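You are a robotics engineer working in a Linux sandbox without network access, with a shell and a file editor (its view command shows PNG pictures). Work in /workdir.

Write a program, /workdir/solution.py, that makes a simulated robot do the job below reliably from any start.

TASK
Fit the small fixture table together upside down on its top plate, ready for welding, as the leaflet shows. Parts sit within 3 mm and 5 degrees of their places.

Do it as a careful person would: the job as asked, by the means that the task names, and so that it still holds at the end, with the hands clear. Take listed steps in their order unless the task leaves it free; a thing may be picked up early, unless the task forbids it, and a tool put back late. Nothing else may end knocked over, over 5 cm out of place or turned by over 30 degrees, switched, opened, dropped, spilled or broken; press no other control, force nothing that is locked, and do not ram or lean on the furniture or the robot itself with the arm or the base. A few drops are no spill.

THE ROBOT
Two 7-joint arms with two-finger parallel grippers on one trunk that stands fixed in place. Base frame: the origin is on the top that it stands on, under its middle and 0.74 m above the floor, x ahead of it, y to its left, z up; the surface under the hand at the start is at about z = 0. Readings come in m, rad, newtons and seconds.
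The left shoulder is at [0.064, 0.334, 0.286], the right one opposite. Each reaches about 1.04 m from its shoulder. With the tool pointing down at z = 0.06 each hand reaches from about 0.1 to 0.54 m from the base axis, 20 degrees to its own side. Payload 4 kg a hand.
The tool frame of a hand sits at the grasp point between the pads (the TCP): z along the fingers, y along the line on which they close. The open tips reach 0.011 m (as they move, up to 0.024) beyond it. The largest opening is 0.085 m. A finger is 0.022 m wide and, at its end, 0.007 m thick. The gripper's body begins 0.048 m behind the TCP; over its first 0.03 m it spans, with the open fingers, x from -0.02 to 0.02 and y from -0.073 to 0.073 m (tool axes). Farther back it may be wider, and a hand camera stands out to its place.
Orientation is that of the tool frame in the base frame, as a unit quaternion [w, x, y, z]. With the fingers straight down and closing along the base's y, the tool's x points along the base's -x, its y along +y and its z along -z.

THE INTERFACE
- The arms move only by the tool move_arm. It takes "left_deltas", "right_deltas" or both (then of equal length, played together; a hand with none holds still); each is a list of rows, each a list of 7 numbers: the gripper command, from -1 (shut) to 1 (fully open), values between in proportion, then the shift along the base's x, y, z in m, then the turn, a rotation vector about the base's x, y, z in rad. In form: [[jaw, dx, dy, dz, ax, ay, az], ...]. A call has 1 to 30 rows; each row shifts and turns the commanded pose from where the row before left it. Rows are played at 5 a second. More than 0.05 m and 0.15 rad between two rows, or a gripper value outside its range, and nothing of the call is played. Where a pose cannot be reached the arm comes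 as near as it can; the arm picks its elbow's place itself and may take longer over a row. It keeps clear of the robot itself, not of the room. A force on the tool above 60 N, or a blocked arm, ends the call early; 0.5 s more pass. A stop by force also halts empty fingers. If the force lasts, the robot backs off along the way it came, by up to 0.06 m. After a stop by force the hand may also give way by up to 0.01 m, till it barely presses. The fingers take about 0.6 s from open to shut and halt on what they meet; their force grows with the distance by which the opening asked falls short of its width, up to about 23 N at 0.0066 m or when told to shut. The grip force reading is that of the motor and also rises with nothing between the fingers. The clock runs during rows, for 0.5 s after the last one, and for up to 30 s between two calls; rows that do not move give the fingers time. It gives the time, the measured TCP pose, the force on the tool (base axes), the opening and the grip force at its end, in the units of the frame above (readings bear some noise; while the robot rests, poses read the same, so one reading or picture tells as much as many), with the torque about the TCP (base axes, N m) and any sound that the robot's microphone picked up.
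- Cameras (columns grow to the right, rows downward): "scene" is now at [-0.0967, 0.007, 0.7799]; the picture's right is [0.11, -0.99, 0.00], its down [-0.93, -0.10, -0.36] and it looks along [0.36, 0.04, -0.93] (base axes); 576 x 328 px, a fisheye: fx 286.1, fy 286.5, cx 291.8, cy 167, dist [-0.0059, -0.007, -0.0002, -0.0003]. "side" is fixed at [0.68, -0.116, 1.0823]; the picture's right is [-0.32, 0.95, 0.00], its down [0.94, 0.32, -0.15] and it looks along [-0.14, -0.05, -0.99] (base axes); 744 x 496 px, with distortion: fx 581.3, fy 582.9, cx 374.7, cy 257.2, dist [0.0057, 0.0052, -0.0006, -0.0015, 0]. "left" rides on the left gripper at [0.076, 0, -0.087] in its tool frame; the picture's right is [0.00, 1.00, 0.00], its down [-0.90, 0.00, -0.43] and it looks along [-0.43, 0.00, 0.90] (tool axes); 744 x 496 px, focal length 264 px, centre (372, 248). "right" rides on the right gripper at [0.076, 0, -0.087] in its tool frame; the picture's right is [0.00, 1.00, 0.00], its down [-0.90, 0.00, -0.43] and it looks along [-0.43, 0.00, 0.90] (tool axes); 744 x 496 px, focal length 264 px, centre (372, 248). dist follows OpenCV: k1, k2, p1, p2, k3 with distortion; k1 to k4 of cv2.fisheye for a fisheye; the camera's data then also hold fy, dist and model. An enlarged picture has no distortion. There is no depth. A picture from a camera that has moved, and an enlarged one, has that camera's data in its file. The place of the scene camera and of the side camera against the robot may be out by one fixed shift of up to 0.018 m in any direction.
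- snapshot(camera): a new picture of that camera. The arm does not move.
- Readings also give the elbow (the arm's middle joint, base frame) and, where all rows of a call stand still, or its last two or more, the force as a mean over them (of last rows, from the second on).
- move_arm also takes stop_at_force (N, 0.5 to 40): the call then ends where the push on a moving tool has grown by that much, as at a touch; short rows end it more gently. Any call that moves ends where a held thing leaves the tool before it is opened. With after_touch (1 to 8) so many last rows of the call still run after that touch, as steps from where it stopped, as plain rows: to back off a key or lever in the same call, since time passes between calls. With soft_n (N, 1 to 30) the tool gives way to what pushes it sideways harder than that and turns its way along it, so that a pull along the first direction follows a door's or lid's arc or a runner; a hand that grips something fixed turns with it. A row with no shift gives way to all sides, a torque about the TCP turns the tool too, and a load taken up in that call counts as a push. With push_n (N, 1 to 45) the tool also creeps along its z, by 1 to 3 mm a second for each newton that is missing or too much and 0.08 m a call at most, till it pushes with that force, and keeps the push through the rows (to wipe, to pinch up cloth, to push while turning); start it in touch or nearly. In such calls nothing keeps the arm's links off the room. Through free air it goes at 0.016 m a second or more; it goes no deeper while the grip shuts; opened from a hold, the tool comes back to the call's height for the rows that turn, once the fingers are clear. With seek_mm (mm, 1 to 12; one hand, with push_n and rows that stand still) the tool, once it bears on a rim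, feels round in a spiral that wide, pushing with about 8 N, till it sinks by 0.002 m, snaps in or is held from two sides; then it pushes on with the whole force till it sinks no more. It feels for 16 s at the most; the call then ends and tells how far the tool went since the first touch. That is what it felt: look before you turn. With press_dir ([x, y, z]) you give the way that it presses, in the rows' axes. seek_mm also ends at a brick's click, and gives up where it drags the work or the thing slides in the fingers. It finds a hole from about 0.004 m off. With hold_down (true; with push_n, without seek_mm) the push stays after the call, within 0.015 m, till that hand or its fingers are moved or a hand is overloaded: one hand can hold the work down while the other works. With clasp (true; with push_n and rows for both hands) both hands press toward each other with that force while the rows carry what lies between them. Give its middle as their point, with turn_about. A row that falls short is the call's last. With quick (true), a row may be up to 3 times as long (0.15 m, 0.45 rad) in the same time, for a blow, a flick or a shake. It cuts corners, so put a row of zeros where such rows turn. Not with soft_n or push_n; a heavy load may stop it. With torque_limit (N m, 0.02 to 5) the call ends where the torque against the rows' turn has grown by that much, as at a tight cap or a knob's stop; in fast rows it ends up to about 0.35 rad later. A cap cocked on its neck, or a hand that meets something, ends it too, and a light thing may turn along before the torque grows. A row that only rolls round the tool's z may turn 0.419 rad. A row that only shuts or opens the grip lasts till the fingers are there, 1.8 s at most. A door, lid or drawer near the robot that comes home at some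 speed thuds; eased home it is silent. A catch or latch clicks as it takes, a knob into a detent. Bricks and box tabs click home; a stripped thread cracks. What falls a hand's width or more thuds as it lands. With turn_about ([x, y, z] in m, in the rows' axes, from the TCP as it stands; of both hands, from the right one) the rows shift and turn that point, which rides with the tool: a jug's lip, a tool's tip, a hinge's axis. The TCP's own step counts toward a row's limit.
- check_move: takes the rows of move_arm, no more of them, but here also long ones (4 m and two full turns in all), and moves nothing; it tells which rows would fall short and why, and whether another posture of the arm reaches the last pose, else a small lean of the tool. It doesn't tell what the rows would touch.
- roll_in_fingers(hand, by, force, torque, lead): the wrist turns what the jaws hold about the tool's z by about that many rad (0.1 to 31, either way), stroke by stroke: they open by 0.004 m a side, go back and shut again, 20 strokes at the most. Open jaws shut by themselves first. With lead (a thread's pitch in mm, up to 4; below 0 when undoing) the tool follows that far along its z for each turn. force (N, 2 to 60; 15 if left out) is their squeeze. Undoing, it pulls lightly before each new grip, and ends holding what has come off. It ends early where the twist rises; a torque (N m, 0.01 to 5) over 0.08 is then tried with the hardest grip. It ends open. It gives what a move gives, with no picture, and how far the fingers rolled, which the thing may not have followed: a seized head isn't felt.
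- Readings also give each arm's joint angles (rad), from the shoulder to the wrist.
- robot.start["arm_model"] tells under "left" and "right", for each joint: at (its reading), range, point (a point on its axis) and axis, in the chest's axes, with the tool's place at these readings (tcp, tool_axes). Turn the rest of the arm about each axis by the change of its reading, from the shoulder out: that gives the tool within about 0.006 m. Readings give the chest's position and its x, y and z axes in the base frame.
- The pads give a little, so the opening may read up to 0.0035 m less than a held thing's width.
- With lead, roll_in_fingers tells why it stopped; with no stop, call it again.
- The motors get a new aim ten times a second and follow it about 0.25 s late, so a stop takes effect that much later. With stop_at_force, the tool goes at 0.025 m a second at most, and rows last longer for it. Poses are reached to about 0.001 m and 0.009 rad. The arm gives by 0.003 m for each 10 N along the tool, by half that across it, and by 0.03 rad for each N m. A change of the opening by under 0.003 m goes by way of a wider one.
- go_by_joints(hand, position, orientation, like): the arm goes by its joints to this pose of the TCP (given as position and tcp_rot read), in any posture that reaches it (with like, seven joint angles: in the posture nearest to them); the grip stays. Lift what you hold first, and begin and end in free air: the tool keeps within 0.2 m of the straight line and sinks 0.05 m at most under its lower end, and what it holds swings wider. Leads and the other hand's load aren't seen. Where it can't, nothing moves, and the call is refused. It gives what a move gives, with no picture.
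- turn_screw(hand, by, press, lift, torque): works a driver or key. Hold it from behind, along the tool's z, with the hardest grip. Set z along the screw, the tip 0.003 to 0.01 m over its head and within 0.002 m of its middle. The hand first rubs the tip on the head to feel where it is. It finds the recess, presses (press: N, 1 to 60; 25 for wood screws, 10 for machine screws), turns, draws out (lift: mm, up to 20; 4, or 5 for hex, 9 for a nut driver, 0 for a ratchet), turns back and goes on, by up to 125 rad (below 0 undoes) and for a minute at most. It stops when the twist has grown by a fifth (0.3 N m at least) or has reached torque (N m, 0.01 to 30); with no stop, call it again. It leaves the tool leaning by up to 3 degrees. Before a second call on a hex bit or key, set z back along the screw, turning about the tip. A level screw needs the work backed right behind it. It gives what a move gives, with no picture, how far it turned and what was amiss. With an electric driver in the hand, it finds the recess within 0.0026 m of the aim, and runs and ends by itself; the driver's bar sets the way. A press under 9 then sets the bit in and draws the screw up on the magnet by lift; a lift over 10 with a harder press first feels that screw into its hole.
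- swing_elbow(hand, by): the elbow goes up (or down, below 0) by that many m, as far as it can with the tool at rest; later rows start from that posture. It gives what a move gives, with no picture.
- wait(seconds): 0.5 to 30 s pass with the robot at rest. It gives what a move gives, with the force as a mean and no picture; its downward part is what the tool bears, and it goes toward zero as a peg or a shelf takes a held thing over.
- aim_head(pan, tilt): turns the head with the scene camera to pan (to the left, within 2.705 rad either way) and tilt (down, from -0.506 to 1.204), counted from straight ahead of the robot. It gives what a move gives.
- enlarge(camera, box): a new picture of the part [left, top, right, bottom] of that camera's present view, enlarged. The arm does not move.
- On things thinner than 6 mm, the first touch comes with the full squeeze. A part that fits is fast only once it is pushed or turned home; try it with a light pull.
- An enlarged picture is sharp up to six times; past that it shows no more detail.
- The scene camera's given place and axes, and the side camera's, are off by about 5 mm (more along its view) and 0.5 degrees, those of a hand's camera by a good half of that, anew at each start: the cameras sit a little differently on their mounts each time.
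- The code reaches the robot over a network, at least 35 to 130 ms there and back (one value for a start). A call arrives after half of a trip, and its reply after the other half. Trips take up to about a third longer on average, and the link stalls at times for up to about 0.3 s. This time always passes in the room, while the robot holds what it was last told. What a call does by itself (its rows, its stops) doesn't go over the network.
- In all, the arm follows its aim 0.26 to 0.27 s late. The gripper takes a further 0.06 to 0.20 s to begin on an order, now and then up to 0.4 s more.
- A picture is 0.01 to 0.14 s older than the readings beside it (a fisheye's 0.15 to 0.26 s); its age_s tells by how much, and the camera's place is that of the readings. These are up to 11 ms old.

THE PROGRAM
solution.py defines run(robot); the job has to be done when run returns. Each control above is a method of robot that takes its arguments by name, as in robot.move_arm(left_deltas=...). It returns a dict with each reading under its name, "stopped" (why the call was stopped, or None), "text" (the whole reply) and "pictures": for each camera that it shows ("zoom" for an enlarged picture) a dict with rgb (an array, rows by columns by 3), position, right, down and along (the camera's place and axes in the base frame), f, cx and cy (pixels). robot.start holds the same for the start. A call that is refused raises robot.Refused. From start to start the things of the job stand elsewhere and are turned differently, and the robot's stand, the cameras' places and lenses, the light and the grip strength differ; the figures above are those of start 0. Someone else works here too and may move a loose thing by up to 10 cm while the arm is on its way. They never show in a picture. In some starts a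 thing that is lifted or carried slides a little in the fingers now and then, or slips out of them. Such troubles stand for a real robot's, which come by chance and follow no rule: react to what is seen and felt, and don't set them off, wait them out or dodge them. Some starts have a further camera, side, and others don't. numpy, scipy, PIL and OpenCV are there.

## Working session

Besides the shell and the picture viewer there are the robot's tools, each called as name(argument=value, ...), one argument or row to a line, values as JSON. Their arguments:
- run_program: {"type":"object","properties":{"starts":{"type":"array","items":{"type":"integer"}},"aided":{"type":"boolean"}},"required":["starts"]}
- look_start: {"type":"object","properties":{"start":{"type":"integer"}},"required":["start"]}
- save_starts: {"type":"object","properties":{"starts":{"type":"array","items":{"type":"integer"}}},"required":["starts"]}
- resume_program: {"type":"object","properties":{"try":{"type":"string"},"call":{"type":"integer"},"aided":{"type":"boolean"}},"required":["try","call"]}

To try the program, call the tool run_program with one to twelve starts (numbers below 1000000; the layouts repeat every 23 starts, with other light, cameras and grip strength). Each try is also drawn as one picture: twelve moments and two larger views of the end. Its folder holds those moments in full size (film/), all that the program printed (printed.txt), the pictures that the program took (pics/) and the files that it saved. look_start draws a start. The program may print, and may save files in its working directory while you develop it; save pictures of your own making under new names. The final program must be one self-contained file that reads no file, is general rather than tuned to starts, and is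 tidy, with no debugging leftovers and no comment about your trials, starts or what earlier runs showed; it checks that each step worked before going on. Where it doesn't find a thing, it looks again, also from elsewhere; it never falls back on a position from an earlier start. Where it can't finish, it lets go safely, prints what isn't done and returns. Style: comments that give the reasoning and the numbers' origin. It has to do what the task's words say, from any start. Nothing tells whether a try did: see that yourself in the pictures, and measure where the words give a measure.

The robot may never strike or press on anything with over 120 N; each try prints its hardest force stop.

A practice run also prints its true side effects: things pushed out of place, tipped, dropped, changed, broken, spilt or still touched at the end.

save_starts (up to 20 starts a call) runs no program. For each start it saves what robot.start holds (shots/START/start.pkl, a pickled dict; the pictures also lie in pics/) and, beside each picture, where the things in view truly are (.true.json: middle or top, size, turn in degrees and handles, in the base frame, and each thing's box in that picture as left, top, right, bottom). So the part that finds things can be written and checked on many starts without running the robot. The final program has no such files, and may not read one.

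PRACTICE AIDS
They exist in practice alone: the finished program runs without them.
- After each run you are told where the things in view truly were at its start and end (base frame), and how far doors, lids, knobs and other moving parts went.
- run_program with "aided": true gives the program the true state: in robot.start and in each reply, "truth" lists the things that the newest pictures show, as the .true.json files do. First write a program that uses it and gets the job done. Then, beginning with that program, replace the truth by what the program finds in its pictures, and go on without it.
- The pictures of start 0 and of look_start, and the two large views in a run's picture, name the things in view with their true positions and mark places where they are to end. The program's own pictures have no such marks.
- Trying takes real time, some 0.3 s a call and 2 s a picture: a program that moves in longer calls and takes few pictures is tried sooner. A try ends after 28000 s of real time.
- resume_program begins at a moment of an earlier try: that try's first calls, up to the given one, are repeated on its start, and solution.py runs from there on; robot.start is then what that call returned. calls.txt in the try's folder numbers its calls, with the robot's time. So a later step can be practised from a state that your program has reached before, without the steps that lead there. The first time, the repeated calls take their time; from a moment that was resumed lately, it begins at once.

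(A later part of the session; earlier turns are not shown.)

View /tmp/o.png

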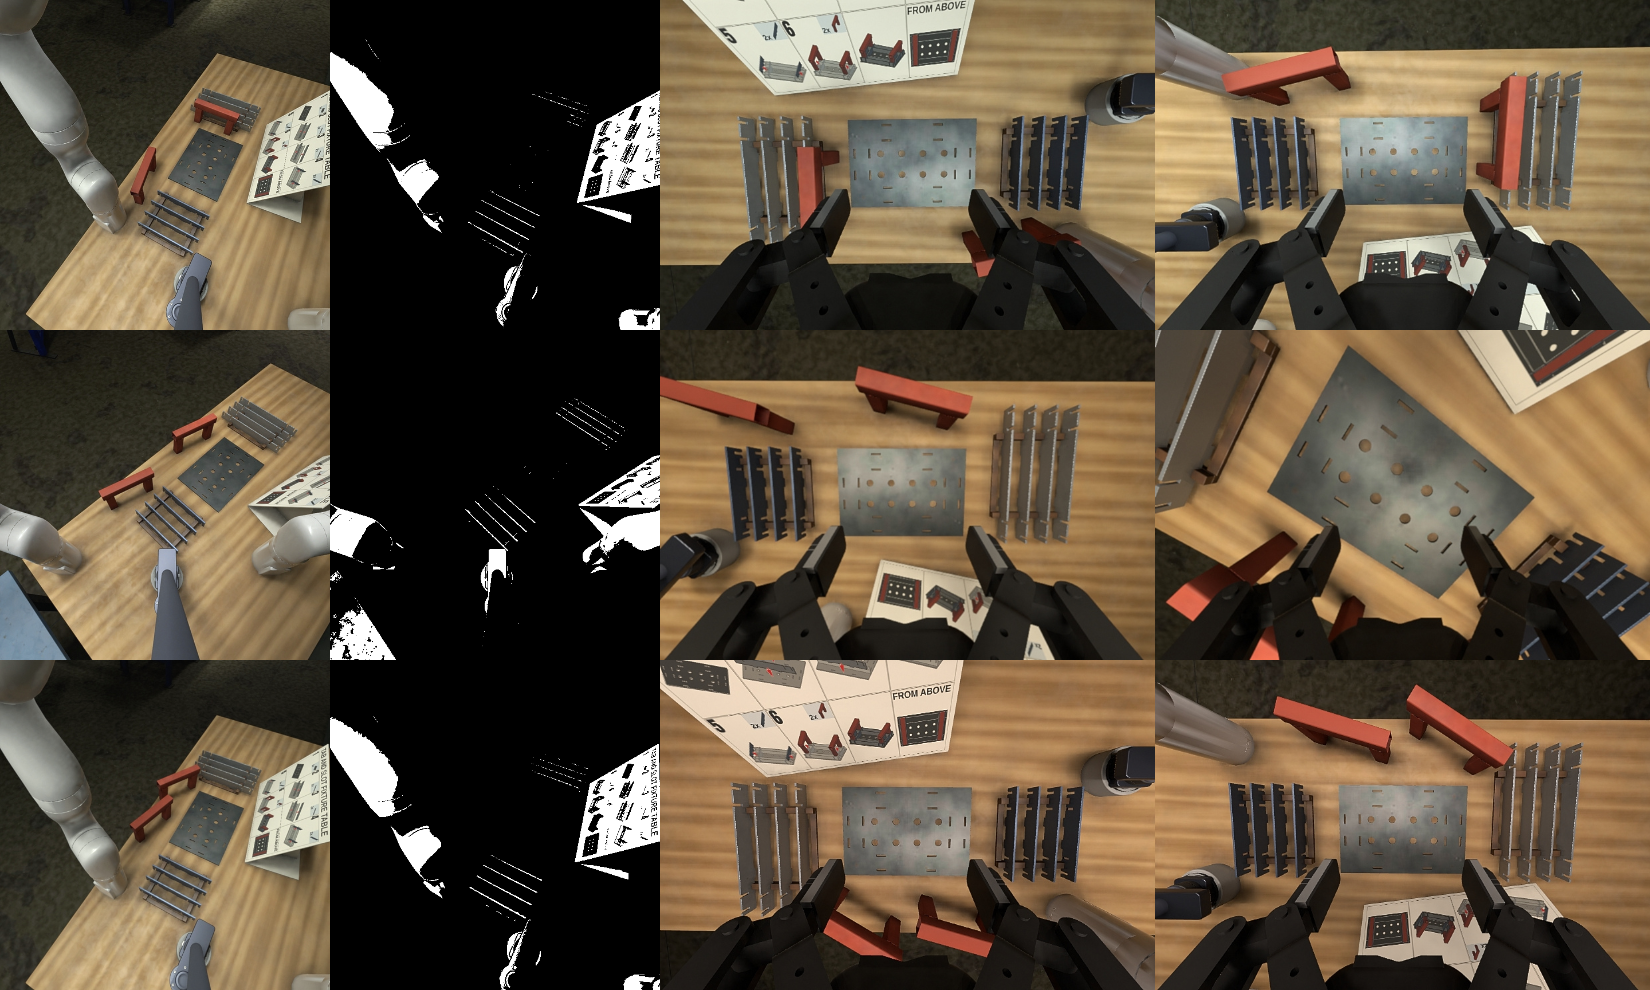

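```bash
cd /workdir && grep -v "route\|picture\|both_sides\|next_plan\|> inspect\|rough_poses\|> add_fallen\|track_plate\|> check_parts\|elbow\|! travel\|! seat\|push_n\|> let_go\|< inspect T\|< note\|< add_f" runs/021_start9/trace.txt | awk '/#156 /,/#262 /' | cut -c8-230; echo ......;  grep -v "route\|picture\|both_sides\|next_plan P\|> inspect\|rough_poses\|> add_fallen\|track_plate\|> check_parts\|elbow\|! travel\|! seat\|push_n\|> let_go\|< inspect T\|< note\|< add_f" runs/021_start9/trace.txt | awk '/#436 /,/#608 /' | cut -c8-230
```

```text
c36 #156    ! advance Dropped() [([0.641, 0.192, 0.015], -139.0, 93), ([0.45, 0.043, 0.021], 0.0, 0), ([0.45, 0.192, 0.021], 0.0, 0), ([0.45, 0.071, 0.02], 0.0, 24)]
c36 #157   > find_lost [0.458 0.228 0.177]
c44 #166     < lie_of 0.87 long rib@(0.6418 0.1920 0.0151 y40.8 t93) vs truth [-0.6  0.5  0.1] yaw -0.2 tilt 93.2/93 cpu 7.3
c45 #166     < doubted True long rib@(0.4503 0.0782 0.0210 y-0.0 t0) 0.28 0.32 0.22 (0.4500 0.0776 0.0244 y0.1 t1) vs truth [0.3 7.2 1. ] yaw -0.0 tilt 0.0/24
c45 #172     < doubted True long rib@(0.4503 0.0782 0.0210 y-0.0 t0) 0.22 0.30 0.10 (0.4487 0.0783 0.0249 y-0.0 t0) vs truth [0.3 7.2 1. ] yaw -0.0 tilt 0.0/24
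c45 #172     < measure 0.13 long rib@(0.4470 0.0760 0.0212 y-0.7 t5) vs truth [-3.   5.   1.2] yaw -0.7 tilt 4.7/24 0.13 0.13 0.14
c52 #178     < lie_of 0.37 long rib@(0.4499 0.2195 0.0053 y0.0 t95) vs truth [ -0.1  27.5 -15.7] yaw 0.0 tilt 95.4/0 cpu 6.4
c61 #185     < lie_of 0.54 long rib@(0.4401 0.0607 0.0442 y-0.0 t22) vs truth [ -9.9 -10.3  24.2] yaw -0.0 tilt 22.3/24 cpu 8.6
c68 #194     < lie_of 0.71 long rib@(0.4502 0.0720 0.0183 y-0.4 t24) vs truth [ 0.2  1.  -1.7] yaw -0.4 tilt 23.7/24 cpu 6.0
c69 #194   > advance PLAN long rib@(0.6418 0.1920 0.0151 y40.8 t93) [side cost 0.00 tool-tilt 4 roll 86] goal (0.4505 0.1350 0.0070 y0.0 t90) 0
c69 #200     < measure 0.87 long rib@(0.6416 0.1920 0.0151 y40.8 t93) vs truth [-0.5  0.4  0.1] yaw -0.2 tilt 93.2/93 0.86 0.89 0.81
c69 #200    > pick long rib@(0.6416 0.1920 0.0151 y40.8 t93) [side cost 0.00 tool-tilt 4 roll 86]
c69 #202       move ['stop_at_force'] pos-aim [-1.1 -1.5  2.2] z 31.7 F [ 0.5  0.2 -0.1] o 44.4  
c69 #205    < pick True vs truth [ 0.1  0.2 -0.3] yaw -0.1 tilt 93.2/92
c69 #205    > set_down (0.4505 0.1350 0.0070 y0.0 t90) 0.04
c69 #207       move ['stop_at_force'] pos-aim [-0.6 -1.5  6.4] z 28.1 F [-0.7  0.7 -2.5] o 35.9 stopped in row 8 (left hand): the force  
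c70 #209   > advance PLAN long rib@(0.4502 0.0720 0.0183 y-0.4 t24) [top cost 4.00 tool-tilt 1 roll 1] goal (0.4505 0.0785 0.0210 y0.0 t0) 0
c71 #215     < measure 0.92 long rib@(0.4499 0.0703 0.0195 y0.0 t21) vs truth [-0.1 -0.7 -0.5] yaw 0.0 tilt 21.5/24 0.91 0.94 0.87
c71 #215    > pick long rib@(0.4499 0.0703 0.0195 y0.0 t21) [top cost 3.00 tool-tilt 4 roll 4]
c71 #217       move ['stop_at_force'] pos-aim [ 0.6 -3.9 27.6] z 60.9 F [-1.4 -0.2  1.7] o 25.4 stopped in row 5 (left hand): the force  
c71 #218    < pick False None
c71 #218   > advance PLAN long rib@(0.4499 0.0703 0.0195 y0.0 t21) [top cost 3.00 tool-tilt 4 roll 4] goal (0.4505 0.0785 0.0210 y0.0 t0) 0
c72 #224     < measure 0.92 long rib@(0.4498 0.0706 0.0201 y0.1 t22) vs truth [-0.2 -0.4  0.1] yaw 0.1 tilt 22.0/24 0.92 0.94 0.88
c72 #224    > pick long rib@(0.4498 0.0706 0.0201 y0.1 t22) [top cost 3.00 tool-tilt 5 roll 5]
c72 #226       move ['stop_at_force'] pos-aim [-0.2  1.4  0.3] z 34.2 F [-0.4  0.  -0.8] o 25.5  
c72 #232    < pick True vs truth [0.3 0.3 0.7] yaw 0.3 tilt 4.7/5
c72 #232    > seat (0.0000 -0.0565 0.0185 y-0.0 t0) False
c72 #235     > grip_anew (0.0000 -0.0565 0.0185 y-0.0 t0)
c72 #237        move ['stop_at_force'] pos-aim [0.3 0.2 8.1] z 42.0 F [-1.3 -0.7 -1.3] o 4.0 stopped in row 11 (left hand): the force 
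c72 #241     < grip_anew None vs truth [-0.9  0.  -0.8] yaw 0.2 tilt 0.4/0
c72 #243      HOOK long  3/5
c72 #245       move ['stop_at_force'] pos-aim [ 0.5 -0.9 23.2] z 64.9 F [1.4 0.3 0.8] o 0.0 stopped in row 5 (left hand): the force  
c72 #245     > work_in (0.4583 0.0787 0.0347 y-0.0 t180)
c72 #245      ! work_in Dropped() 
c72 #245    ! advance Dropped() [([0.45, 0.134, 0.007], -179.0, 90), ([0.45, 0.043, 0.021], 0.0, 0), ([0.45, 0.192, 0.021], 0.0, 0), ([0.45, 0.078, 0.021], 0.0, 0)]
c72 #246   > find_lost [0.458 0.080 0.126]
c76 #255     < lie_of 0.48 long rib@(0.4494 0.0656 0.0061 y0.0 t93) vs truth [ -0.6 -12.4 -14.9] yaw 0.0 tilt 93.5/0 cpu 3.5
c81 #261     < lie_of 0.38 long rib@(0.4495 0.0613 0.0052 y0.1 t76) vs truth [ -0.5 -16.7 -15.8] yaw 0.1 tilt 76.2/0 cpu 3.6
c85 #270     < lie_of 0.50 long rib@(0.4503 0.0617 0.0069 y0.1 t87) vs truth [  0.3 -16.3 -14.1] yaw 0.1 tilt 86.6/0 cpu 3.9
c89 #276     < lie_of 0.14 long rib@(0.6456 0.0752 0.0067 y8.1 t86) vs truth [195.6  -2.8 -14.3] yaw 8.1 tilt 86.5/0 cpu 3.8
c93 #282     < lie_of 0.06 long rib@(0.6777 0.1763 0.0035 y90.3 t83) vs truth [227.7 -15.7 -17.5] yaw -89.7 tilt 83.0/0 cpu 3.8
c98 #288     < lie_of 0.39 long rib@(0.4523 0.0676 0.0066 y0.3 t52) vs truth [  2.3 -10.4 -14.4] yaw 0.3 tilt 51.5/0 cpu 3.7
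c105 #294     < lie_of 0.38 long rib@(0.6250 0.0794 0.0117 y0.8 t5) vs truth [175.    1.4  -9.3] yaw 0.8 tilt 4.7/0 cpu 7.2
c109 #301     < lie_of 0 long rib@(0.6726 0.2270 0.0027 y91.6 t119) vs truth [222.6  35.  -18.3] yaw -88.4 tilt 119.3/0 cpu 3.8
c114 #310     < lie_of 0.25 long rib@(0.4621 0.4219 0.0073 y179.1 t70) vs truth [ 12.1 229.9 -13.7] yaw -0.9 tilt 70.2/0 cpu 4.2
c119 #316     < lie_of 0.23 long rib@(0.6501 0.4222 0.0068 y1.3 t70) vs truth [200.1 230.2 -14.2] yaw 1.3 tilt 70.0/0 cpu 4.6
c123 #322     < lie_of 0.17 long rib@(0.3218 0.4194 0.0130 y0.0 t108) vs truth [-128.2  227.4   -8. ] yaw 0.0 tilt 108.5/0 cpu 4.7
c129 #328     < lie_of 0.14 long rib@(0.4235 0.4222 0.0091 y179.0 t72) vs truth [-26.5 230.2 -11.9] yaw -1.0 tilt 71.6/0 cpu 4.8
c134 #334     < lie_of 0.28 long rib@(0.6491 0.4206 0.0032 y0.3 t71) vs truth [199.1 228.6 -17.8] yaw 0.3 tilt 71.3/0 cpu 4.5
c138 #340     < lie_of 0.28 long rib@(0.3323 0.4200 0.0028 y-0.0 t71) vs truth [-117.7  228.   -18.2] yaw -0.0 tilt 71.2/0 cpu 4.6
c139 #347      < look NO VIEW [0.149 0.400 0.025] 1.49 -1.65 0.50 0.27
c146 #347     < lie_of 0.17 long rib@(0.1492 0.3978 0.0386 y179.2 t54) vs truth [-300.8  205.8   17.6] yaw -0.8 tilt 54.2/0 cpu 6.6
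c152 #353     < lie_of 0.21 long rib@(0.3148 0.4254 0.0167 y2.5 t70) vs truth [-135.2  233.4   -4.3] yaw 2.5 tilt 69.8/0 cpu 5.7
c153 #357      < look NO VIEW [0.149 0.400 0.025] 1.49 -1.65 0.50 0.27
c159 #357     < lie_of 0.09 long rib@(0.1512 0.4086 0.0528 y170.6 t87) vs truth [-298.8  216.6   31.8] yaw -9.4 tilt 86.6/0 cpu 6.5
c164 #363     < lie_of 0.21 long rib@(0.3067 0.4257 0.0150 y2.4 t70) vs truth [-143.3  233.7   -6. ] yaw 2.4 tilt 70.2/0 cpu 4.3
c165 #368          move [] pos-aim [-4.3 -1.7 -5.4] z 213.9 F [-0.3  1.  -0.6] o 84.9  
c165 #371          move [] pos-aim [-5.5 -1.7 -1.8] z 175.5 F [ 0.6 -0.6  0.3] o 84.9  
c173 #373     < lie_of 0.97 long rib@(0.4500 0.0785 0.0205 y0.0 t1) vs truth [-0.   0.5 -0.5] yaw 0.0 tilt 0.7/0 cpu 8.7
c174 #373   > advance PLAN long rib@(0.4505 0.1350 0.0070 y0.0 t90) [side cost 0.00 tool-tilt 0 roll 90] goal (0.7502 0.1752 0.0200 y-89.9 t90) 3
c174 #379     < measure 0.96 long rib@(0.4503 0.1333 0.0070 y0.6 t90) vs truth [-0.3  0.7 -0. ] yaw -0.4 tilt 90.0/90 0.95 1.00 0.88
c174 #379    > pick long rib@(0.4503 0.1333 0.0070 y0.6 t90) [side cost 0.00 tool-tilt 0 roll 90]
c174 #381       move ['stop_at_force'] pos-aim [-1.   3.4  5.3] z 26.8 F [-0.2  0.4  1. ] o 44.3 stopped in row 11 (left hand): the force 
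c174 #384    < pick True vs truth [-0.   0.7  0.1] yaw -0.4 tilt 90.2/90
c174 #384    > set_down (0.7502 0.1752 0.0200 y-89.9 t90) 0.04
c175 #385        move [] pos-aim [2.9 2.7 5.7] z 82.9 F [-0.1 -0.7 -0.5] o 0.0 stopped in row 18 (left hand): the held  ['stopped in row 18 (left hand): the held thing left the tool; the commanded pose is now the']
c175 #385     ! set_down Dropped() 
c175 #385    ! advance Dropped() [([0.761, 0.177, 0.02], 97.0, 90), ([0.45, 0.043, 0.021], 0.0, 0), ([0.45, 0.192, 0.021], 0.0, 0), ([0.45, 0.078, 0.021], 0.0, 0)]
c175 #386   > find_lost [0.750 0.172 0.142]
c181 #396     < lie_of 0.94 long rib@(0.7614 0.1775 0.0200 y96.8 t90) vs truth [ 0.4 -0.5 -0. ] yaw -0.2 tilt 90.0/90 cpu 6.0
c182 #396   > advance PLAN long rib@(0.7614 0.1775 0.0200 y96.8 t90) [top cost 7.00 tool-tilt 50 roll 50] goal (0.4500 0.2268 0.0210 y0.0 t0) 3
c182 #402     < measure 0.90 long rib@(0.7614 0.1776 0.0200 y96.8 t90) vs truth [ 0.5 -0.5 -0. ] yaw -0.2 tilt 90.0/90 0.89 0.93 0.82
c182 #402    > pick long rib@(0.7614 0.1776 0.0200 y96.8 t90) [top cost 7.00 tool-tilt 50 roll 50]
c182 #404       move ['stop_at_force'] pos-aim [-0.6 -1.1 -0.2] z 33.0 F [ 0.3 -0.4 -0.2] o 30.0  
c182 #410    < pick True vs truth [-0.1  6.5  5.4] yaw -0.3 tilt 49.6/50
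c182 #410    > seat (0.0000 0.0920 0.0185 y-0.0 t0) False
c183 #413     > grip_anew (0.0000 0.0920 0.0185 y-0.0 t0)
c183 #415        move ['stop_at_force'] pos-aim [-2.2  1.2 23.7] z 57.6 F [ 0.1  0.4 -3.1] o 4.1 stopped in row 8 (left hand): the force  
c183 #419     < grip_anew None vs truth [-3.5 -0.1 -0.5] yaw 0.2 tilt 0.4/0
c183 #423       move ['stop_at_force'] pos-aim [ 0.3  0.4 -0.4] z 41.6 F [-0.2 -0.4 -2.5] o 4.2  
c183 #423     > work_in (0.4569 0.2268 0.0350 y-0.1 t180)
c183 #425        move ['stop_at_force'] pos-aim [-0.2 -0.8  6.8] z 38.8 F [ 0.7  0.4 -3.6] o 4.2 stopped in row 3 (left hand): the force  
c183 #433      > caught [0.457 0.226 0.039] [1.000 -0.001 0.000]
c183 #434         move [] pos-aim [-0.3  0.7 -1.3] z 38.2 F [-0.4  0.3  1.4] o 4.2  
c183 #435         move [] pos-aim [ 0.2  1.9 -1.7] z 37.8 F [ 1.3  0.2 -1. ] o 4.2  
c183 #436         move [] pos-aim [-0.7  1.9 -1.1] z 38.4 F [ 0.7 -0.7  0.4] o 4.2  
c183 #437      < caught False vs truth [-2.8 -0.5 -0.7] yaw -0.2 tilt 0.1/0
c183 #437     < work_in False vs truth [-2.8 -0.5 -0.7] yaw -0.2 tilt 0.1/0
c183 #440     > grip_anew (0.0000 0.0920 0.0185 y-0.0 t0)
c183 #442        move ['stop_at_force'] pos-aim [0.5 2.1 4.4] z 38.3 F [ 0.5 -0.7 -1.9] o 4.2 stopped in row 11 (left hand): the force 
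c183 #446      ! grip_anew Dropped() 
c183 #446    ! advance Dropped() [([0.459, 0.226, 0.025], -180.0, 1), ([0.45, 0.043, 0.021], 0.0, 0), ([0.45, 0.192, 0.021], 0.0, 0), ([0.45, 0.078, 0.021], 0.0, 0)]
c183 #447     move [] pos-aim [  0.5   0.2 -57.4] z 78.1 F [-0.6  0.4  0.2] o 0.2 stopped in row 2 (left hand): the held t ['stopped in row 2 (left hand): the held thing left the tool; the commanded pose is now the ']
c183 #447   > find_lost [0.469 0.227 0.078]
c192 #456     < lie_of 0.75 long rib@(0.4593 0.2330 0.0265 y0.2 t22) vs truth [-0.3 -7.   1.5] yaw 0.2 tilt 22.3/0 cpu 8.2
c192 #456   > advance PLAN long rib@(0.4593 0.2330 0.0265 y0.2 t22) [top cost 0.00 tool-tilt 22 roll 22] goal (0.4501 0.2269 0.0209 y0.0 t0) 3
c193 #462     < measure 0.69 long rib@(0.4593 0.2334 0.0270 y0.1 t24) vs truth [-0.3 -7.4  2. ] yaw 0.1 tilt 24.0/0 0.67 0.79 0.49
c193 #462    > pick long rib@(0.4593 0.2334 0.0270 y0.1 t24) [top cost 0.00 tool-tilt 24 roll 24]
c193 #464       move ['stop_at_force'] pos-aim [-1.2 -1.   1.1] z 39.9 F [-0.7  0.2 -0.7] o 21.7 stopped in row 9 (left hand): the force  
c193 #465    < pick False None
c193 #465   > advance PLAN long rib@(0.4593 0.2334 0.0270 y0.1 t24) [top cost 0.00 tool-tilt 24 roll 24] goal (0.4501 0.2269 0.0209 y0.0 t0) 3
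c193 #471     < measure 0.25 long rib@(0.4567 0.2280 0.0304 y-0.1 t19) vs truth [ 2.3 20.  24.4] yaw -0.1 tilt 19.4/100 0.24 0.32 0.13
c193 #471     > find_lost [0.459 0.233 0.027]
c200 #480       < lie_of 0.92 long rib@(0.4590 0.2489 0.0052 y-0.0 t99) vs truth [ 0.  -0.9 -0.8] yaw -0.0 tilt 99.5/100 cpu 5.6
c200 #480    < inspect False cpu 7.0
c200 #480   > advance PLAN leg frame@(0.5496 0.3437 0.0575 y0.0 t0) [top cost 0.00 tool-tilt 0 roll 0] goal (0.6246 0.3437 0.0575 y-0.0 t0) 3
c200 #483     < measure 1.00 leg frame@(0.5499 0.3432 0.0576 y-0.0 t0) vs truth [ 0.1 -0.2 -0.4] yaw -0.0 tilt 0.0/0 1.00 1.00 1.00
c200 #483    > pick leg frame@(0.5499 0.3432 0.0576 y-0.0 t0) [top cost 0.00 tool-tilt 0 roll 0]
c200 #485       move ['stop_at_force'] pos-aim [-1.3 -1.  -1.2] z 101.9 F [-0.1 -0.6  0. ] o 51.4  
c200 #487    < pick True vs truth [-0.4  0.3  0.4] yaw 0.1 tilt 0.0/0
c200 #487    > set_down (0.6246 0.3437 0.0575 y-0.0 t0) 0.05
c200 #489       move ['stop_at_force'] pos-aim [-0.1 -2.   4.3] z 102.3 F [-0.9  0.1 -2.2] o 30.0 stopped in row 8 (left hand): the force  
c200 #491   > advance PLAN long rib@(0.4590 0.2489 0.0052 y-0.0 t99) [side cost 1.00 tool-tilt 4 roll -86] goal (0.7502 0.1752 0.0200 y90.1 t90) 3
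c201 #497     < measure 0.81 long rib@(0.4591 0.2491 0.0049 y-0.1 t99) vs truth [-0.1 -1.1 -1.1] yaw -0.1 tilt 99.5/100 0.81 0.85 0.74
c205 #497   > advance PLAN long rib@(0.4591 0.2491 0.0049 y-0.1 t99) [face cost 0.00 tool-tilt 9 roll 81] goal (0.4591 0.2671 0.0049 y179.9 t99) 3
c205 #503     < measure 0.86 long rib@(0.4590 0.2491 0.0049 y-0.1 t99) vs truth [ 0.  -1.1 -1.1] yaw -0.1 tilt 99.5/100 0.86 0.90 0.79
c205 #503    > drag long rib@(0.4590 0.2491 0.0049 y-0.1 t99) [face cost 0.00 tool-tilt 9 roll 81] (0.4591 0.2671 0.0049 y179.9 t99)
c205 #505       move ['stop_at_force'] pos-aim [ 0.1 -0.1  8. ] z 27.7 F [0.7 0.  0.7] o 50.1 stopped in row 11 (left hand): the force 
c205 #509   > advance PLAN long rib@(0.4591 0.2671 0.0049 y179.9 t99) [side cost 1.00 tool-tilt 4 roll -86] goal (0.7502 0.1752 0.0200 y90.1 t90) 3
c205 #510          move [] pos-aim [-5.8  1.  -5.5] z 193.7 F [-0.4  0.1  0.1] o 85.2  
c205 #515     < measure 0.06 long rib@(0.4614 0.2664 0.0020 y-179.8 t103) vs truth [ -2.4 -16.4  -3. ] yaw 0.2 tilt 102.8/100 0.07 0.01 0.17
c205 #515     > find_lost [0.459 0.267 0.005]
c205 #516          move [] pos-aim [-5.2  1.2 -3.3] z 292.6 F [1.3 0.2 0. ] o 85.2  
c211 #524       < lie_of 0.91 long rib@(0.4593 0.2508 0.0049 y0.0 t99) vs truth [-0.3 -0.8 -0.1] yaw 0.0 tilt 99.4/100 cpu 5.3
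c212 #524    < inspect False cpu 6.6
c215 #524   > advance PLAN long rib@(0.4593 0.2508 0.0049 y0.0 t99) [face cost 0.00 tool-tilt 9 roll 81] goal (0.4593 0.2668 0.0049 y-180.0 t99) 3
c216 #530     < measure 0.85 long rib@(0.4593 0.2508 0.0049 y0.1 t99) vs truth [-0.3 -0.8 -0.1] yaw 0.1 tilt 99.4/100 0.84 0.88 0.78
c216 #530    > drag long rib@(0.4593 0.2508 0.0049 y0.1 t99) [face cost 0.00 tool-tilt 9 roll 81] (0.4593 0.2668 0.0049 y-180.0 t99)
c216 #532       move ['stop_at_force'] pos-aim [-4.6 -1.1  6.9] z 26.6 F [-0.2 -0.2  1.5] o 50.2 stopped in row 11 (left hand): the force 
c216 #536   > advance PLAN long rib@(0.4593 0.2668 0.0049 y-180.0 t99) [side cost 1.00 tool-tilt 4 roll -86] goal (0.7502 0.1752 0.0200 y90.1 t90) 3
c216 #542     < measure 0.08 long rib@(0.4608 0.2669 0.0021 y179.2 t102) vs truth [ -1.8 -16.9  -2.9] yaw -0.8 tilt 102.4/99 0.10 0.03 0.18
c216 #542     > find_lost [0.459 0.267 0.005]
c216 #543          move [] pos-aim [-1.2 -2.2 -5.7] z 290.2 F [ 0.8 -0.3 -0.4] o 85.3  
c217 #549            move [] pos-aim [-1.  -3.6 -7.5] z 169.8 F [-0.4  0.4  0.3] o 85.3  
c223 #551       < lie_of 0.90 long rib@(0.4594 0.2508 0.0049 y0.0 t99) vs truth [-0.4 -0.8 -0.1] yaw 0.0 tilt 99.4/99 cpu 6.6
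c224 #551    < inspect False cpu 7.8
c241 #551    > find_lost [0.459 0.251 0.005]
c242 #555           move [] pos-aim [-2.1 -3.  -5.4] z 213.9 F [-0.5  0.2 -0.9] o 85.3  
c248 #561      < lie_of 0.89 long rib@(0.4593 0.2508 0.0049 y0.0 t99) vs truth [-0.3 -0.8 -0.1] yaw 0.0 tilt 99.4/99 cpu 6.1
c249 #561   > advance PLAN long rib@(0.4593 0.2508 0.0049 y0.0 t99) [side cost 1.00 tool-tilt 4 roll -86] goal (0.7502 0.1752 0.0200 y90.1 t90) 3
< truncated lines 141-189 >
...op cost 0.30 tool-tilt 9 roll 0] goal (0.5516 0.1352 0.0209 y-90.0 t0) 5
c262 #673     < measure 1.00 short rib@(0.1727 0.1349 0.0235 y90.1 t0) vs truth [ 0.1  0.7 -0.5] yaw 0.1 tilt 0.1/0 1.00 1.00 1.00
c263 #673    > pick short rib@(0.1727 0.1349 0.0235 y90.1 t0) [top cost 0.30 tool-tilt 9 roll 0]
c263 #675       move ['stop_at_force'] pos-aim [ 1.2  0.3 -2.3] z 34.2 F [ 0.2 -0.2 -0.3] o 21.4  
c263 #677    < pick True vs truth [-0.2  0.1 -0.1] yaw 0.2 tilt 0.2/0
c263 #677    > seat (0.1015 0.0000 0.0185 y-90.0 t0) True
c263 #682       move ['stop_at_force'] pos-aim [-0.6 -1.3 -2.6] z 68.2 F [ 0.8  0.7 -3.3] o 3.8  
c263 #682     > work_in (0.5515 0.1254 0.0318 y-90.0 t171)
c263 #684        move ['stop_at_force'] pos-aim [ 1.6  2.1 19.9] z 48.7 F [-0.9  0.1 -0.3] o 3.8 stopped in row 7 (left hand): the force  
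c263 #687        move ['stop_at_force'] pos-aim [0.8 0.  2.3] z 31.1 F [-0.1  0.3 -1.7] o 3.8 stopped in row 4 (left hand): the force  
c263 #687     < work_in True vs truth [-0.1  0.5 -0.7] yaw -0.1 tilt 0.2/0
c263 #687    < seat True 
c263 #689    > over_plate
c265 #695   > advance PLAN short rib@(0.1273 0.1348 0.0238 y90.1 t0) [top cost 0.40 tool-tilt 11 roll 0] goal (0.3131 0.1349 0.0210 y-90.0 t0) 6
c265 #698     < measure 1.00 short rib@(0.1273 0.1352 0.0237 y90.1 t1) vs truth [-0.2  0.3 -0.3] yaw 0.1 tilt 0.9/0 1.00 1.00 1.00
c265 #698    > pick short rib@(0.1273 0.1352 0.0237 y90.1 t1) [top cost 0.40 tool-tilt 11 roll 0]
c265 #700       move ['stop_at_force'] pos-aim [-0.7  0.1 -1. ] z 35.7 F [-0.2  0.5 -0.7] o 21.2  
c265 #702    < pick True vs truth [-0.  -0.2 -0.1] yaw 0.0 tilt 0.4/0
c265 #702    > seat (-0.1370 0.0000 0.0185 y-90.0 t0) True
c266 #707       move ['stop_at_force'] pos-aim [ 1.9 -0.3 -1.6] z 70.4 F [-0.  -0.4 -1.6] o 3.9  
c266 #707     > work_in (0.3130 0.1276 0.0330 y-90.0 t169)
c266 #709        move ['stop_at_force'] pos-aim [-1.9  0.5  6.3] z 36.3 F [-0.2  0.2 -2.1] o 3.9 stopped in row 9 (left hand): the force  
c266 #710     < work_in True vs truth [-0.7  0.6  0.2] yaw -0.0 tilt 0.4/0
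c266 #710    < seat True 
c266 #712    > over_plate
c267 #719   > advance PLAN short rib@(0.0823 0.1348 0.0240 y90.1 t0) [top cost 0.40 tool-tilt 11 roll 0] goal (0.5868 0.1351 0.0211 y-90.0 t0) 7
c268 #722     < measure 1.00 short rib@(0.0828 0.1351 0.0239 y90.0 t0) vs truth [-0.1  0.8 -0.1] yaw 0.0 tilt 0.3/0 1.00 1.00 1.00
c268 #722    > pick short rib@(0.0828 0.1351 0.0239 y90.0 t0) [top cost 0.40 tool-tilt 11 roll 0]
c268 #724       move ['stop_at_force'] pos-aim [-0.6  0.3 -1.2] z 35.7 F [-0.3  0.4 -0.4] o 20.5  
c268 #726    < pick True vs truth [-0.5  0.3  0.4] yaw 0.1 tilt 0.2/0
c268 #726    > seat (0.1370 0.0000 0.0185 y-90.0 t0) True
c268 #731       move ['stop_at_force'] pos-aim [0.3 0.2 0.7] z 72.8 F [ 0.1  0.  -1.9] o 4.3  
c268 #731     > work_in (0.5873 0.1273 0.0331 y-90.0 t169)
c268 #733        move ['stop_at_force'] pos-aim [0.1 0.  3. ] z 33.1 F [ 0.3  0.2 -2. ] o 4.3 stopped in row 9 (left hand): the force  
c268 #733     < work_in True vs truth [0.3 0.3 0.1] yaw 0.1 tilt 0.1/0
c268 #733    < seat True 
c268 #735    > over_plate
c270 #742   > advance PLAN leg frame@(0.6246 0.3437 0.0575 y-0.0 t0) [top cost 0.00 tool-tilt 0 roll 0] goal (0.3308 0.1349 0.0626 y-90.0 t0) 8
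c270 #746     < measure 1.00 leg frame@(0.6245 0.3417 0.0577 y0.0 t0) vs truth [-0.5  0.3 -0.3] yaw 0.0 tilt 0.0/0 1.00 1.00 1.00
c270 #746    > pick leg frame@(0.6245 0.3417 0.0577 y0.0 t0) [top cost 0.00 tool-tilt 0 roll 0]
c270 #748       move ['stop_at_force'] pos-aim [ 0.7  1.5 -0.9] z 102.3 F [ 0.3  0.2 -0.5] o 51.1  
c270 #750    < pick True vs truth [-0.1 -1.   0.5] yaw -0.3 tilt 0.0/1
c270 #750    > seat (-0.1193 0.0000 0.0600 y-90.0 t0) True
c271 #750      HOOK leg f 14/16
c271 #754    ! advance Dropped() [([0.367, 0.161, 0.099], 101.0, 0), ([0.24, 0.33, 0.058], 169.0, 0)]
c271 #755   > find_lost [0.332 0.137 0.240]
c283 #765     < lie_of 0.94 leg frame@(0.3673 0.1603 0.0988 y100.6 t0) vs truth [-0.7 -0.2 -0.2] yaw -0.4 tilt 0.1/0 cpu 10.4
c283 #765   > advance PLAN leg frame@(0.3673 0.1603 0.0988 y100.6 t0) [top cost 0.00 tool-tilt 0 roll -0] goal (0.3310 0.1352 0.0626 y-90.0 t0) 8
c284 #771     < measure 0.95 leg frame@(0.3672 0.1606 0.0987 y100.5 t0) vs truth [-0.4 -0.1 -0.3] yaw -0.5 tilt 0.1/0 0.95 0.96 0.94
c284 #771    > pick leg frame@(0.3672 0.1606 0.0987 y100.5 t0) [top cost 0.00 tool-tilt 0 roll 0]
c284 #773       move ['stop_at_force'] pos-aim [ 1.   0.5 -0.2] z 144.0 F [-0.3  0.6 -1.2] o 51.4  
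c284 #775    < pick True vs truth [-0.4 -0.2 -0.6] yaw 0.1 tilt 0.2/0
c284 #775    > seat (-0.1192 0.0000 0.0600 y-90.0 t0) False
c284 #778     > grip_anew (-0.1192 0.0000 0.0600 y-90.0 t0)
c284 #780        move ['stop_at_force'] pos-aim [1.7 1.  4.1] z 144.2 F [-0.2  0.6 -3. ] o 29.6 stopped in row 11 (left hand): the force 
c284 #784     < grip_anew None vs truth [ 1.7  0.3 -0.5] yaw 0.0 tilt 0.3/0
c284 #788       move ['stop_at_force'] pos-aim [-0.8  1.4 -0.3] z 146.8 F [ 0.2  0.7 -3.2] o 29.9  
c284 #788     > work_in (0.3307 0.1339 0.1081 y-89.9 t180)
c284 #790        move ['stop_at_force'] pos-aim [ 1.3 -0.5 38.9] z 144.0 F [-0.5 -0.1 -2.8] o 29.9 stopped in row 3 (left hand): the force  
c284 #793        move ['stop_at_force'] pos-aim [-1.1  0.6  2.9] z 108.0 F [ 0.9 -0.  -3.8] o 29.9 stopped in row 7 (left hand): the force  
c284 #793     < work_in True vs truth [ 1.2 -0.4 -0.5] yaw -0.2 tilt 0.2/0
c284 #793    < seat True 
c284 #795    > over_plate
c285 #802   > advance PLAN leg frame@(0.2395 0.3301 0.0579 y168.5 t0) [top cost 0.40 tool-tilt 11 roll 0] goal (0.5691 0.1352 0.0627 y-89.9 t0) 9
c285 #805     < measure 1.00 leg frame@(0.2399 0.3301 0.0580 y168.6 t0) vs truth [ 0.1 -0.1 -0. ] yaw -0.4 tilt 0.1/0 1.00 1.00 1.00
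c285 #805    > pick leg frame@(0.2399 0.3301 0.0580 y168.6 t0) [top cost 0.40 tool-tilt 11 roll 0]
c285 #807       move ['stop_at_force'] pos-aim [-1.1 -1.   1.2] z 104.7 F [-0.3  0.6 -0.1] o 51.3  
c285 #809    < pick True vs truth [0.  0.1 0.8] yaw -0.1 tilt 0.2/0
c285 #809    > seat (0.1193 0.0000 0.0600 y-90.0 t0) True
c286 #814       move ['stop_at_force'] pos-aim [ 0.1 -0.4 -0.1] z 148.6 F [ 0.8  0.5 -3. ] o 29.9  
c286 #814     > work_in (0.5693 0.1355 0.1097 y-90.0 t168)
c286 #816        move ['stop_at_force'] pos-aim [-0.2 -0.9  3.2] z 109.9 F [-0.1  0.3 -4.1] o 29.9 stopped in row 9 (left hand): the force  
c286 #816     < work_in True vs truth [-0.2  0.6 -0.1] yaw 0.2 tilt 0.0/0
c286 #816    < seat True 
c286 #818    > over_plate
c287 #825  > withdraw
c287 #826  END
......
c183 #436         move [] pos-aim [-0.7  1.9 -1.1] z 38.4 F [ 0.7 -0.7  0.4] o 4.2  
c183 #437      < caught False vs truth [-2.8 -0.5 -0.7] yaw -0.2 tilt 0.1/0
c183 #437     < work_in False vs truth [-2.8 -0.5 -0.7] yaw -0.2 tilt 0.1/0
c183 #440     > grip_anew (0.0000 0.0920 0.0185 y-0.0 t0)
c183 #442        move ['stop_at_force'] pos-aim [0.5 2.1 4.4] z 38.3 F [ 0.5 -0.7 -1.9] o 4.2 stopped in row 11 (left hand): the force 
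c183 #446      ! grip_anew Dropped() 
c183 #446    ! advance Dropped() [([0.459, 0.226, 0.025], -180.0, 1), ([0.45, 0.043, 0.021], 0.0, 0), ([0.45, 0.192, 0.021], 0.0, 0), ([0.45, 0.078, 0.021], 0.0, 0)]
c183 #447     move [] pos-aim [  0.5   0.2 -57.4] z 78.1 F [-0.6  0.4  0.2] o 0.2 stopped in row 2 (left hand): the held t ['stopped in row 2 (left hand): the held thing left the tool; the commanded pose is now the ']
c183 #447   > find_lost [0.469 0.227 0.078]
c192 #456     < lie_of 0.75 long rib@(0.4593 0.2330 0.0265 y0.2 t22) vs truth [-0.3 -7.   1.5] yaw 0.2 tilt 22.3/0 cpu 8.2
c192 #456   > advance PLAN long rib@(0.4593 0.2330 0.0265 y0.2 t22) [top cost 0.00 tool-tilt 22 roll 22] goal (0.4501 0.2269 0.0209 y0.0 t0) 3
c193 #462     < measure 0.69 long rib@(0.4593 0.2334 0.0270 y0.1 t24) vs truth [-0.3 -7.4  2. ] yaw 0.1 tilt 24.0/0 0.67 0.79 0.49
c193 #462    > pick long rib@(0.4593 0.2334 0.0270 y0.1 t24) [top cost 0.00 tool-tilt 24 roll 24]
c193 #464       move ['stop_at_force'] pos-aim [-1.2 -1.   1.1] z 39.9 F [-0.7  0.2 -0.7] o 21.7 stopped in row 9 (left hand): the force  
c193 #465    < pick False None
c193 #465   > advance PLAN long rib@(0.4593 0.2334 0.0270 y0.1 t24) [top cost 0.00 tool-tilt 24 roll 24] goal (0.4501 0.2269 0.0209 y0.0 t0) 3
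c193 #471     < measure 0.25 long rib@(0.4567 0.2280 0.0304 y-0.1 t19) vs truth [ 2.3 20.  24.4] yaw -0.1 tilt 19.4/100 0.24 0.32 0.13
c193 #471     > find_lost [0.459 0.233 0.027]
c200 #480       < lie_of 0.92 long rib@(0.4590 0.2489 0.0052 y-0.0 t99) vs truth [ 0.  -0.9 -0.8] yaw -0.0 tilt 99.5/100 cpu 5.6
c200 #480    < inspect False cpu 7.0
c200 #480   > advance PLAN leg frame@(0.5496 0.3437 0.0575 y0.0 t0) [top cost 0.00 tool-tilt 0 roll 0] goal (0.6246 0.3437 0.0575 y-0.0 t0) 3
c200 #483     < measure 1.00 leg frame@(0.5499 0.3432 0.0576 y-0.0 t0) vs truth [ 0.1 -0.2 -0.4] yaw -0.0 tilt 0.0/0 1.00 1.00 1.00
c200 #483    > pick leg frame@(0.5499 0.3432 0.0576 y-0.0 t0) [top cost 0.00 tool-tilt 0 roll 0]
c200 #485       move ['stop_at_force'] pos-aim [-1.3 -1.  -1.2] z 101.9 F [-0.1 -0.6  0. ] o 51.4  
c200 #487    < pick True vs truth [-0.4  0.3  0.4] yaw 0.1 tilt 0.0/0
c200 #487    > set_down (0.6246 0.3437 0.0575 y-0.0 t0) 0.05
c200 #489       move ['stop_at_force'] pos-aim [-0.1 -2.   4.3] z 102.3 F [-0.9  0.1 -2.2] o 30.0 stopped in row 8 (left hand): the force  
c200 #491   > advance PLAN long rib@(0.4590 0.2489 0.0052 y-0.0 t99) [side cost 1.00 tool-tilt 4 roll -86] goal (0.7502 0.1752 0.0200 y90.1 t90) 3
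c201 #497     < measure 0.81 long rib@(0.4591 0.2491 0.0049 y-0.1 t99) vs truth [-0.1 -1.1 -1.1] yaw -0.1 tilt 99.5/100 0.81 0.85 0.74
c205 #497   > advance PLAN long rib@(0.4591 0.2491 0.0049 y-0.1 t99) [face cost 0.00 tool-tilt 9 roll 81] goal (0.4591 0.2671 0.0049 y179.9 t99) 3
c205 #503     < measure 0.86 long rib@(0.4590 0.2491 0.0049 y-0.1 t99) vs truth [ 0.  -1.1 -1.1] yaw -0.1 tilt 99.5/100 0.86 0.90 0.79
c205 #503    > drag long rib@(0.4590 0.2491 0.0049 y-0.1 t99) [face cost 0.00 tool-tilt 9 roll 81] (0.4591 0.2671 0.0049 y179.9 t99)
c205 #505       move ['stop_at_force'] pos-aim [ 0.1 -0.1  8. ] z 27.7 F [0.7 0.  0.7] o 50.1 stopped in row 11 (left hand): the force 
c205 #509   > advance PLAN long rib@(0.4591 0.2671 0.0049 y179.9 t99) [side cost 1.00 tool-tilt 4 roll -86] goal (0.7502 0.1752 0.0200 y90.1 t90) 3
c205 #510          move [] pos-aim [-5.8  1.  -5.5] z 193.7 F [-0.4  0.1  0.1] o 85.2  
c205 #515     < measure 0.06 long rib@(0.4614 0.2664 0.0020 y-179.8 t103) vs truth [ -2.4 -16.4  -3. ] yaw 0.2 tilt 102.8/100 0.07 0.01 0.17
c205 #515     > find_lost [0.459 0.267 0.005]
c205 #516          move [] pos-aim [-5.2  1.2 -3.3] z 292.6 F [1.3 0.2 0. ] o 85.2  
c211 #524       < lie_of 0.91 long rib@(0.4593 0.2508 0.0049 y0.0 t99) vs truth [-0.3 -0.8 -0.1] yaw 0.0 tilt 99.4/100 cpu 5.3
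c212 #524    < inspect False cpu 6.6
c215 #524   > advance PLAN long rib@(0.4593 0.2508 0.0049 y0.0 t99) [face cost 0.00 tool-tilt 9 roll 81] goal (0.4593 0.2668 0.0049 y-180.0 t99) 3
c216 #530     < measure 0.85 long rib@(0.4593 0.2508 0.0049 y0.1 t99) vs truth [-0.3 -0.8 -0.1] yaw 0.1 tilt 99.4/100 0.84 0.88 0.78
c216 #530    > drag long rib@(0.4593 0.2508 0.0049 y0.1 t99) [face cost 0.00 tool-tilt 9 roll 81] (0.4593 0.2668 0.0049 y-180.0 t99)
c216 #532       move ['stop_at_force'] pos-aim [-4.6 -1.1  6.9] z 26.6 F [-0.2 -0.2  1.5] o 50.2 stopped in row 11 (left hand): the force 
c216 #536   > advance PLAN long rib@(0.4593 0.2668 0.0049 y-180.0 t99) [side cost 1.00 tool-tilt 4 roll -86] goal (0.7502 0.1752 0.0200 y90.1 t90) 3
c216 #542     < measure 0.08 long rib@(0.4608 0.2669 0.0021 y179.2 t102) vs truth [ -1.8 -16.9  -2.9] yaw -0.8 tilt 102.4/99 0.10 0.03 0.18
c216 #542     > find_lost [0.459 0.267 0.005]
c216 #543          move [] pos-aim [-1.2 -2.2 -5.7] z 290.2 F [ 0.8 -0.3 -0.4] o 85.3  
c217 #549            move [] pos-aim [-1.  -3.6 -7.5] z 169.8 F [-0.4  0.4  0.3] o 85.3  
c223 #551       < lie_of 0.90 long rib@(0.4594 0.2508 0.0049 y0.0 t99) vs truth [-0.4 -0.8 -0.1] yaw 0.0 tilt 99.4/99 cpu 6.6
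c224 #551    < inspect False cpu 7.8
c241 #551    < next_plan None cpu 17.3
c241 #551    > find_lost [0.459 0.251 0.005]
c242 #555           move [] pos-aim [-2.1 -3.  -5.4] z 213.9 F [-0.5  0.2 -0.9] o 85.3  
c248 #561      < lie_of 0.89 long rib@(0.4593 0.2508 0.0049 y0.0 t99) vs truth [-0.3 -0.8 -0.1] yaw 0.0 tilt 99.4/99 cpu 6.1
c249 #561   > advance PLAN long rib@(0.4593 0.2508 0.0049 y0.0 t99) [side cost 1.00 tool-tilt 4 roll -86] goal (0.7502 0.1752 0.0200 y90.1 t90) 3
c249 #562          move [] pos-aim [-3.7  0.1 -4.9] z 194.3 F [ 0.7  0.1 -2. ] o 85.3  
c249 #567     < measure 0.84 long rib@(0.4590 0.2509 0.0049 y0.1 t99) vs truth [-0.  -0.9 -0.1] yaw 0.1 tilt 99.4/99 0.83 0.90 0.72
c249 #567    > pick long rib@(0.4590 0.2509 0.0049 y0.1 t99) [side cost 1.00 tool-tilt 4 roll -86]
c249 #569       move ['stop_at_force'] pos-aim [-0.9  2.7  6.1] z 25.2 F [-1.2  0.5  1.1] o 44.1 stopped in row 11 (left hand): the force 
c249 #571     ! pick Dropped() 
c249 #571    ! advance Dropped() [([0.46, 0.265, 0.002], -180.0, 90), ([0.45, 0.043, 0.021], 0.0, 0), ([0.45, 0.192, 0.021], 0.0, 0), ([0.45, 0.078, 0.021], 0.0, 0)]
c249 #572   > find_lost [0.459 0.254 0.086]
c254 #581     < lie_of 1.00 long rib@(0.4604 0.2654 0.0020 y0.1 t90) vs truth [-0.4 -0.4 -0. ] yaw 0.1 tilt 90.0/90 cpu 3.9
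c255 #581   > advance PLAN long rib@(0.4604 0.2654 0.0020 y0.1 t90) [face cost 0.00 tool-tilt 0 roll 90] goal (0.4604 0.2734 0.0020 y-179.9 t90) 3
c255 #587     < measure 0.99 long rib@(0.4604 0.2653 0.0020 y0.1 t90) vs truth [-0.4 -0.3 -0. ] yaw 0.1 tilt 90.0/90 0.99 1.00 0.98
c255 #587    > drag long rib@(0.4604 0.2653 0.0020 y0.1 t90) [face cost 0.00 tool-tilt 0 roll 90] (0.4604 0.2734 0.0020 y-179.9 t90)
c255 #589       move ['stop_at_force'] pos-aim [ 0.8 -0.7  7.6] z 25.1 F [ 0.4 -0.9  1.1] o 50.3 stopped in row 11 (left hand): the force 
c256 #593   > advance PLAN long rib@(0.4604 0.2734 0.0020 y-179.9 t90) [side cost 0.00 tool-tilt 0 roll -90] goal (0.7502 0.1752 0.0200 y90.1 t90) 3
c256 #599     < measure 0.99 long rib@(0.4606 0.2731 0.0020 y-179.5 t90) vs truth [ 0.4 -0.1 -0. ] yaw 0.5 tilt 90.0/90 0.99 1.00 0.98
c256 #599    > pick long rib@(0.4606 0.2731 0.0020 y-179.5 t90) [side cost 0.00 tool-tilt 0 roll -90]
c256 #600        move [] pos-aim [-2.7  3.  -4.6] z 62.9 F [-0.3  0.2  0.1] o 44.8  
c256 #601       move ['stop_at_force'] pos-aim [-2.   2.7  5.5] z 22.0 F [ 0.1 -0.2  0.9] o 44.8 stopped in row 11 (left hand): the force 
c256 #604    < pick True vs truth [ 0.4 -0.2  0.2] yaw 0.5 tilt 89.9/90
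c256 #604    > set_down (0.7502 0.1752 0.0200 y90.1 t90) 0.04
c257 #606       move ['stop_at_force'] pos-aim [0.9 0.1 4.3] z 41.3 F [-0.3 -0.4 -3. ] o 35.9 stopped in row 8 (left hand): the force  
c257 #608   > advance PLAN long rib@(0.7502 0.1752 0.0200 y90.1 t90) [top cost 7.00 tool-tilt 50 roll 50] goal (0.4502 0.2267 0.0208 y-0.0 t0) 3
```

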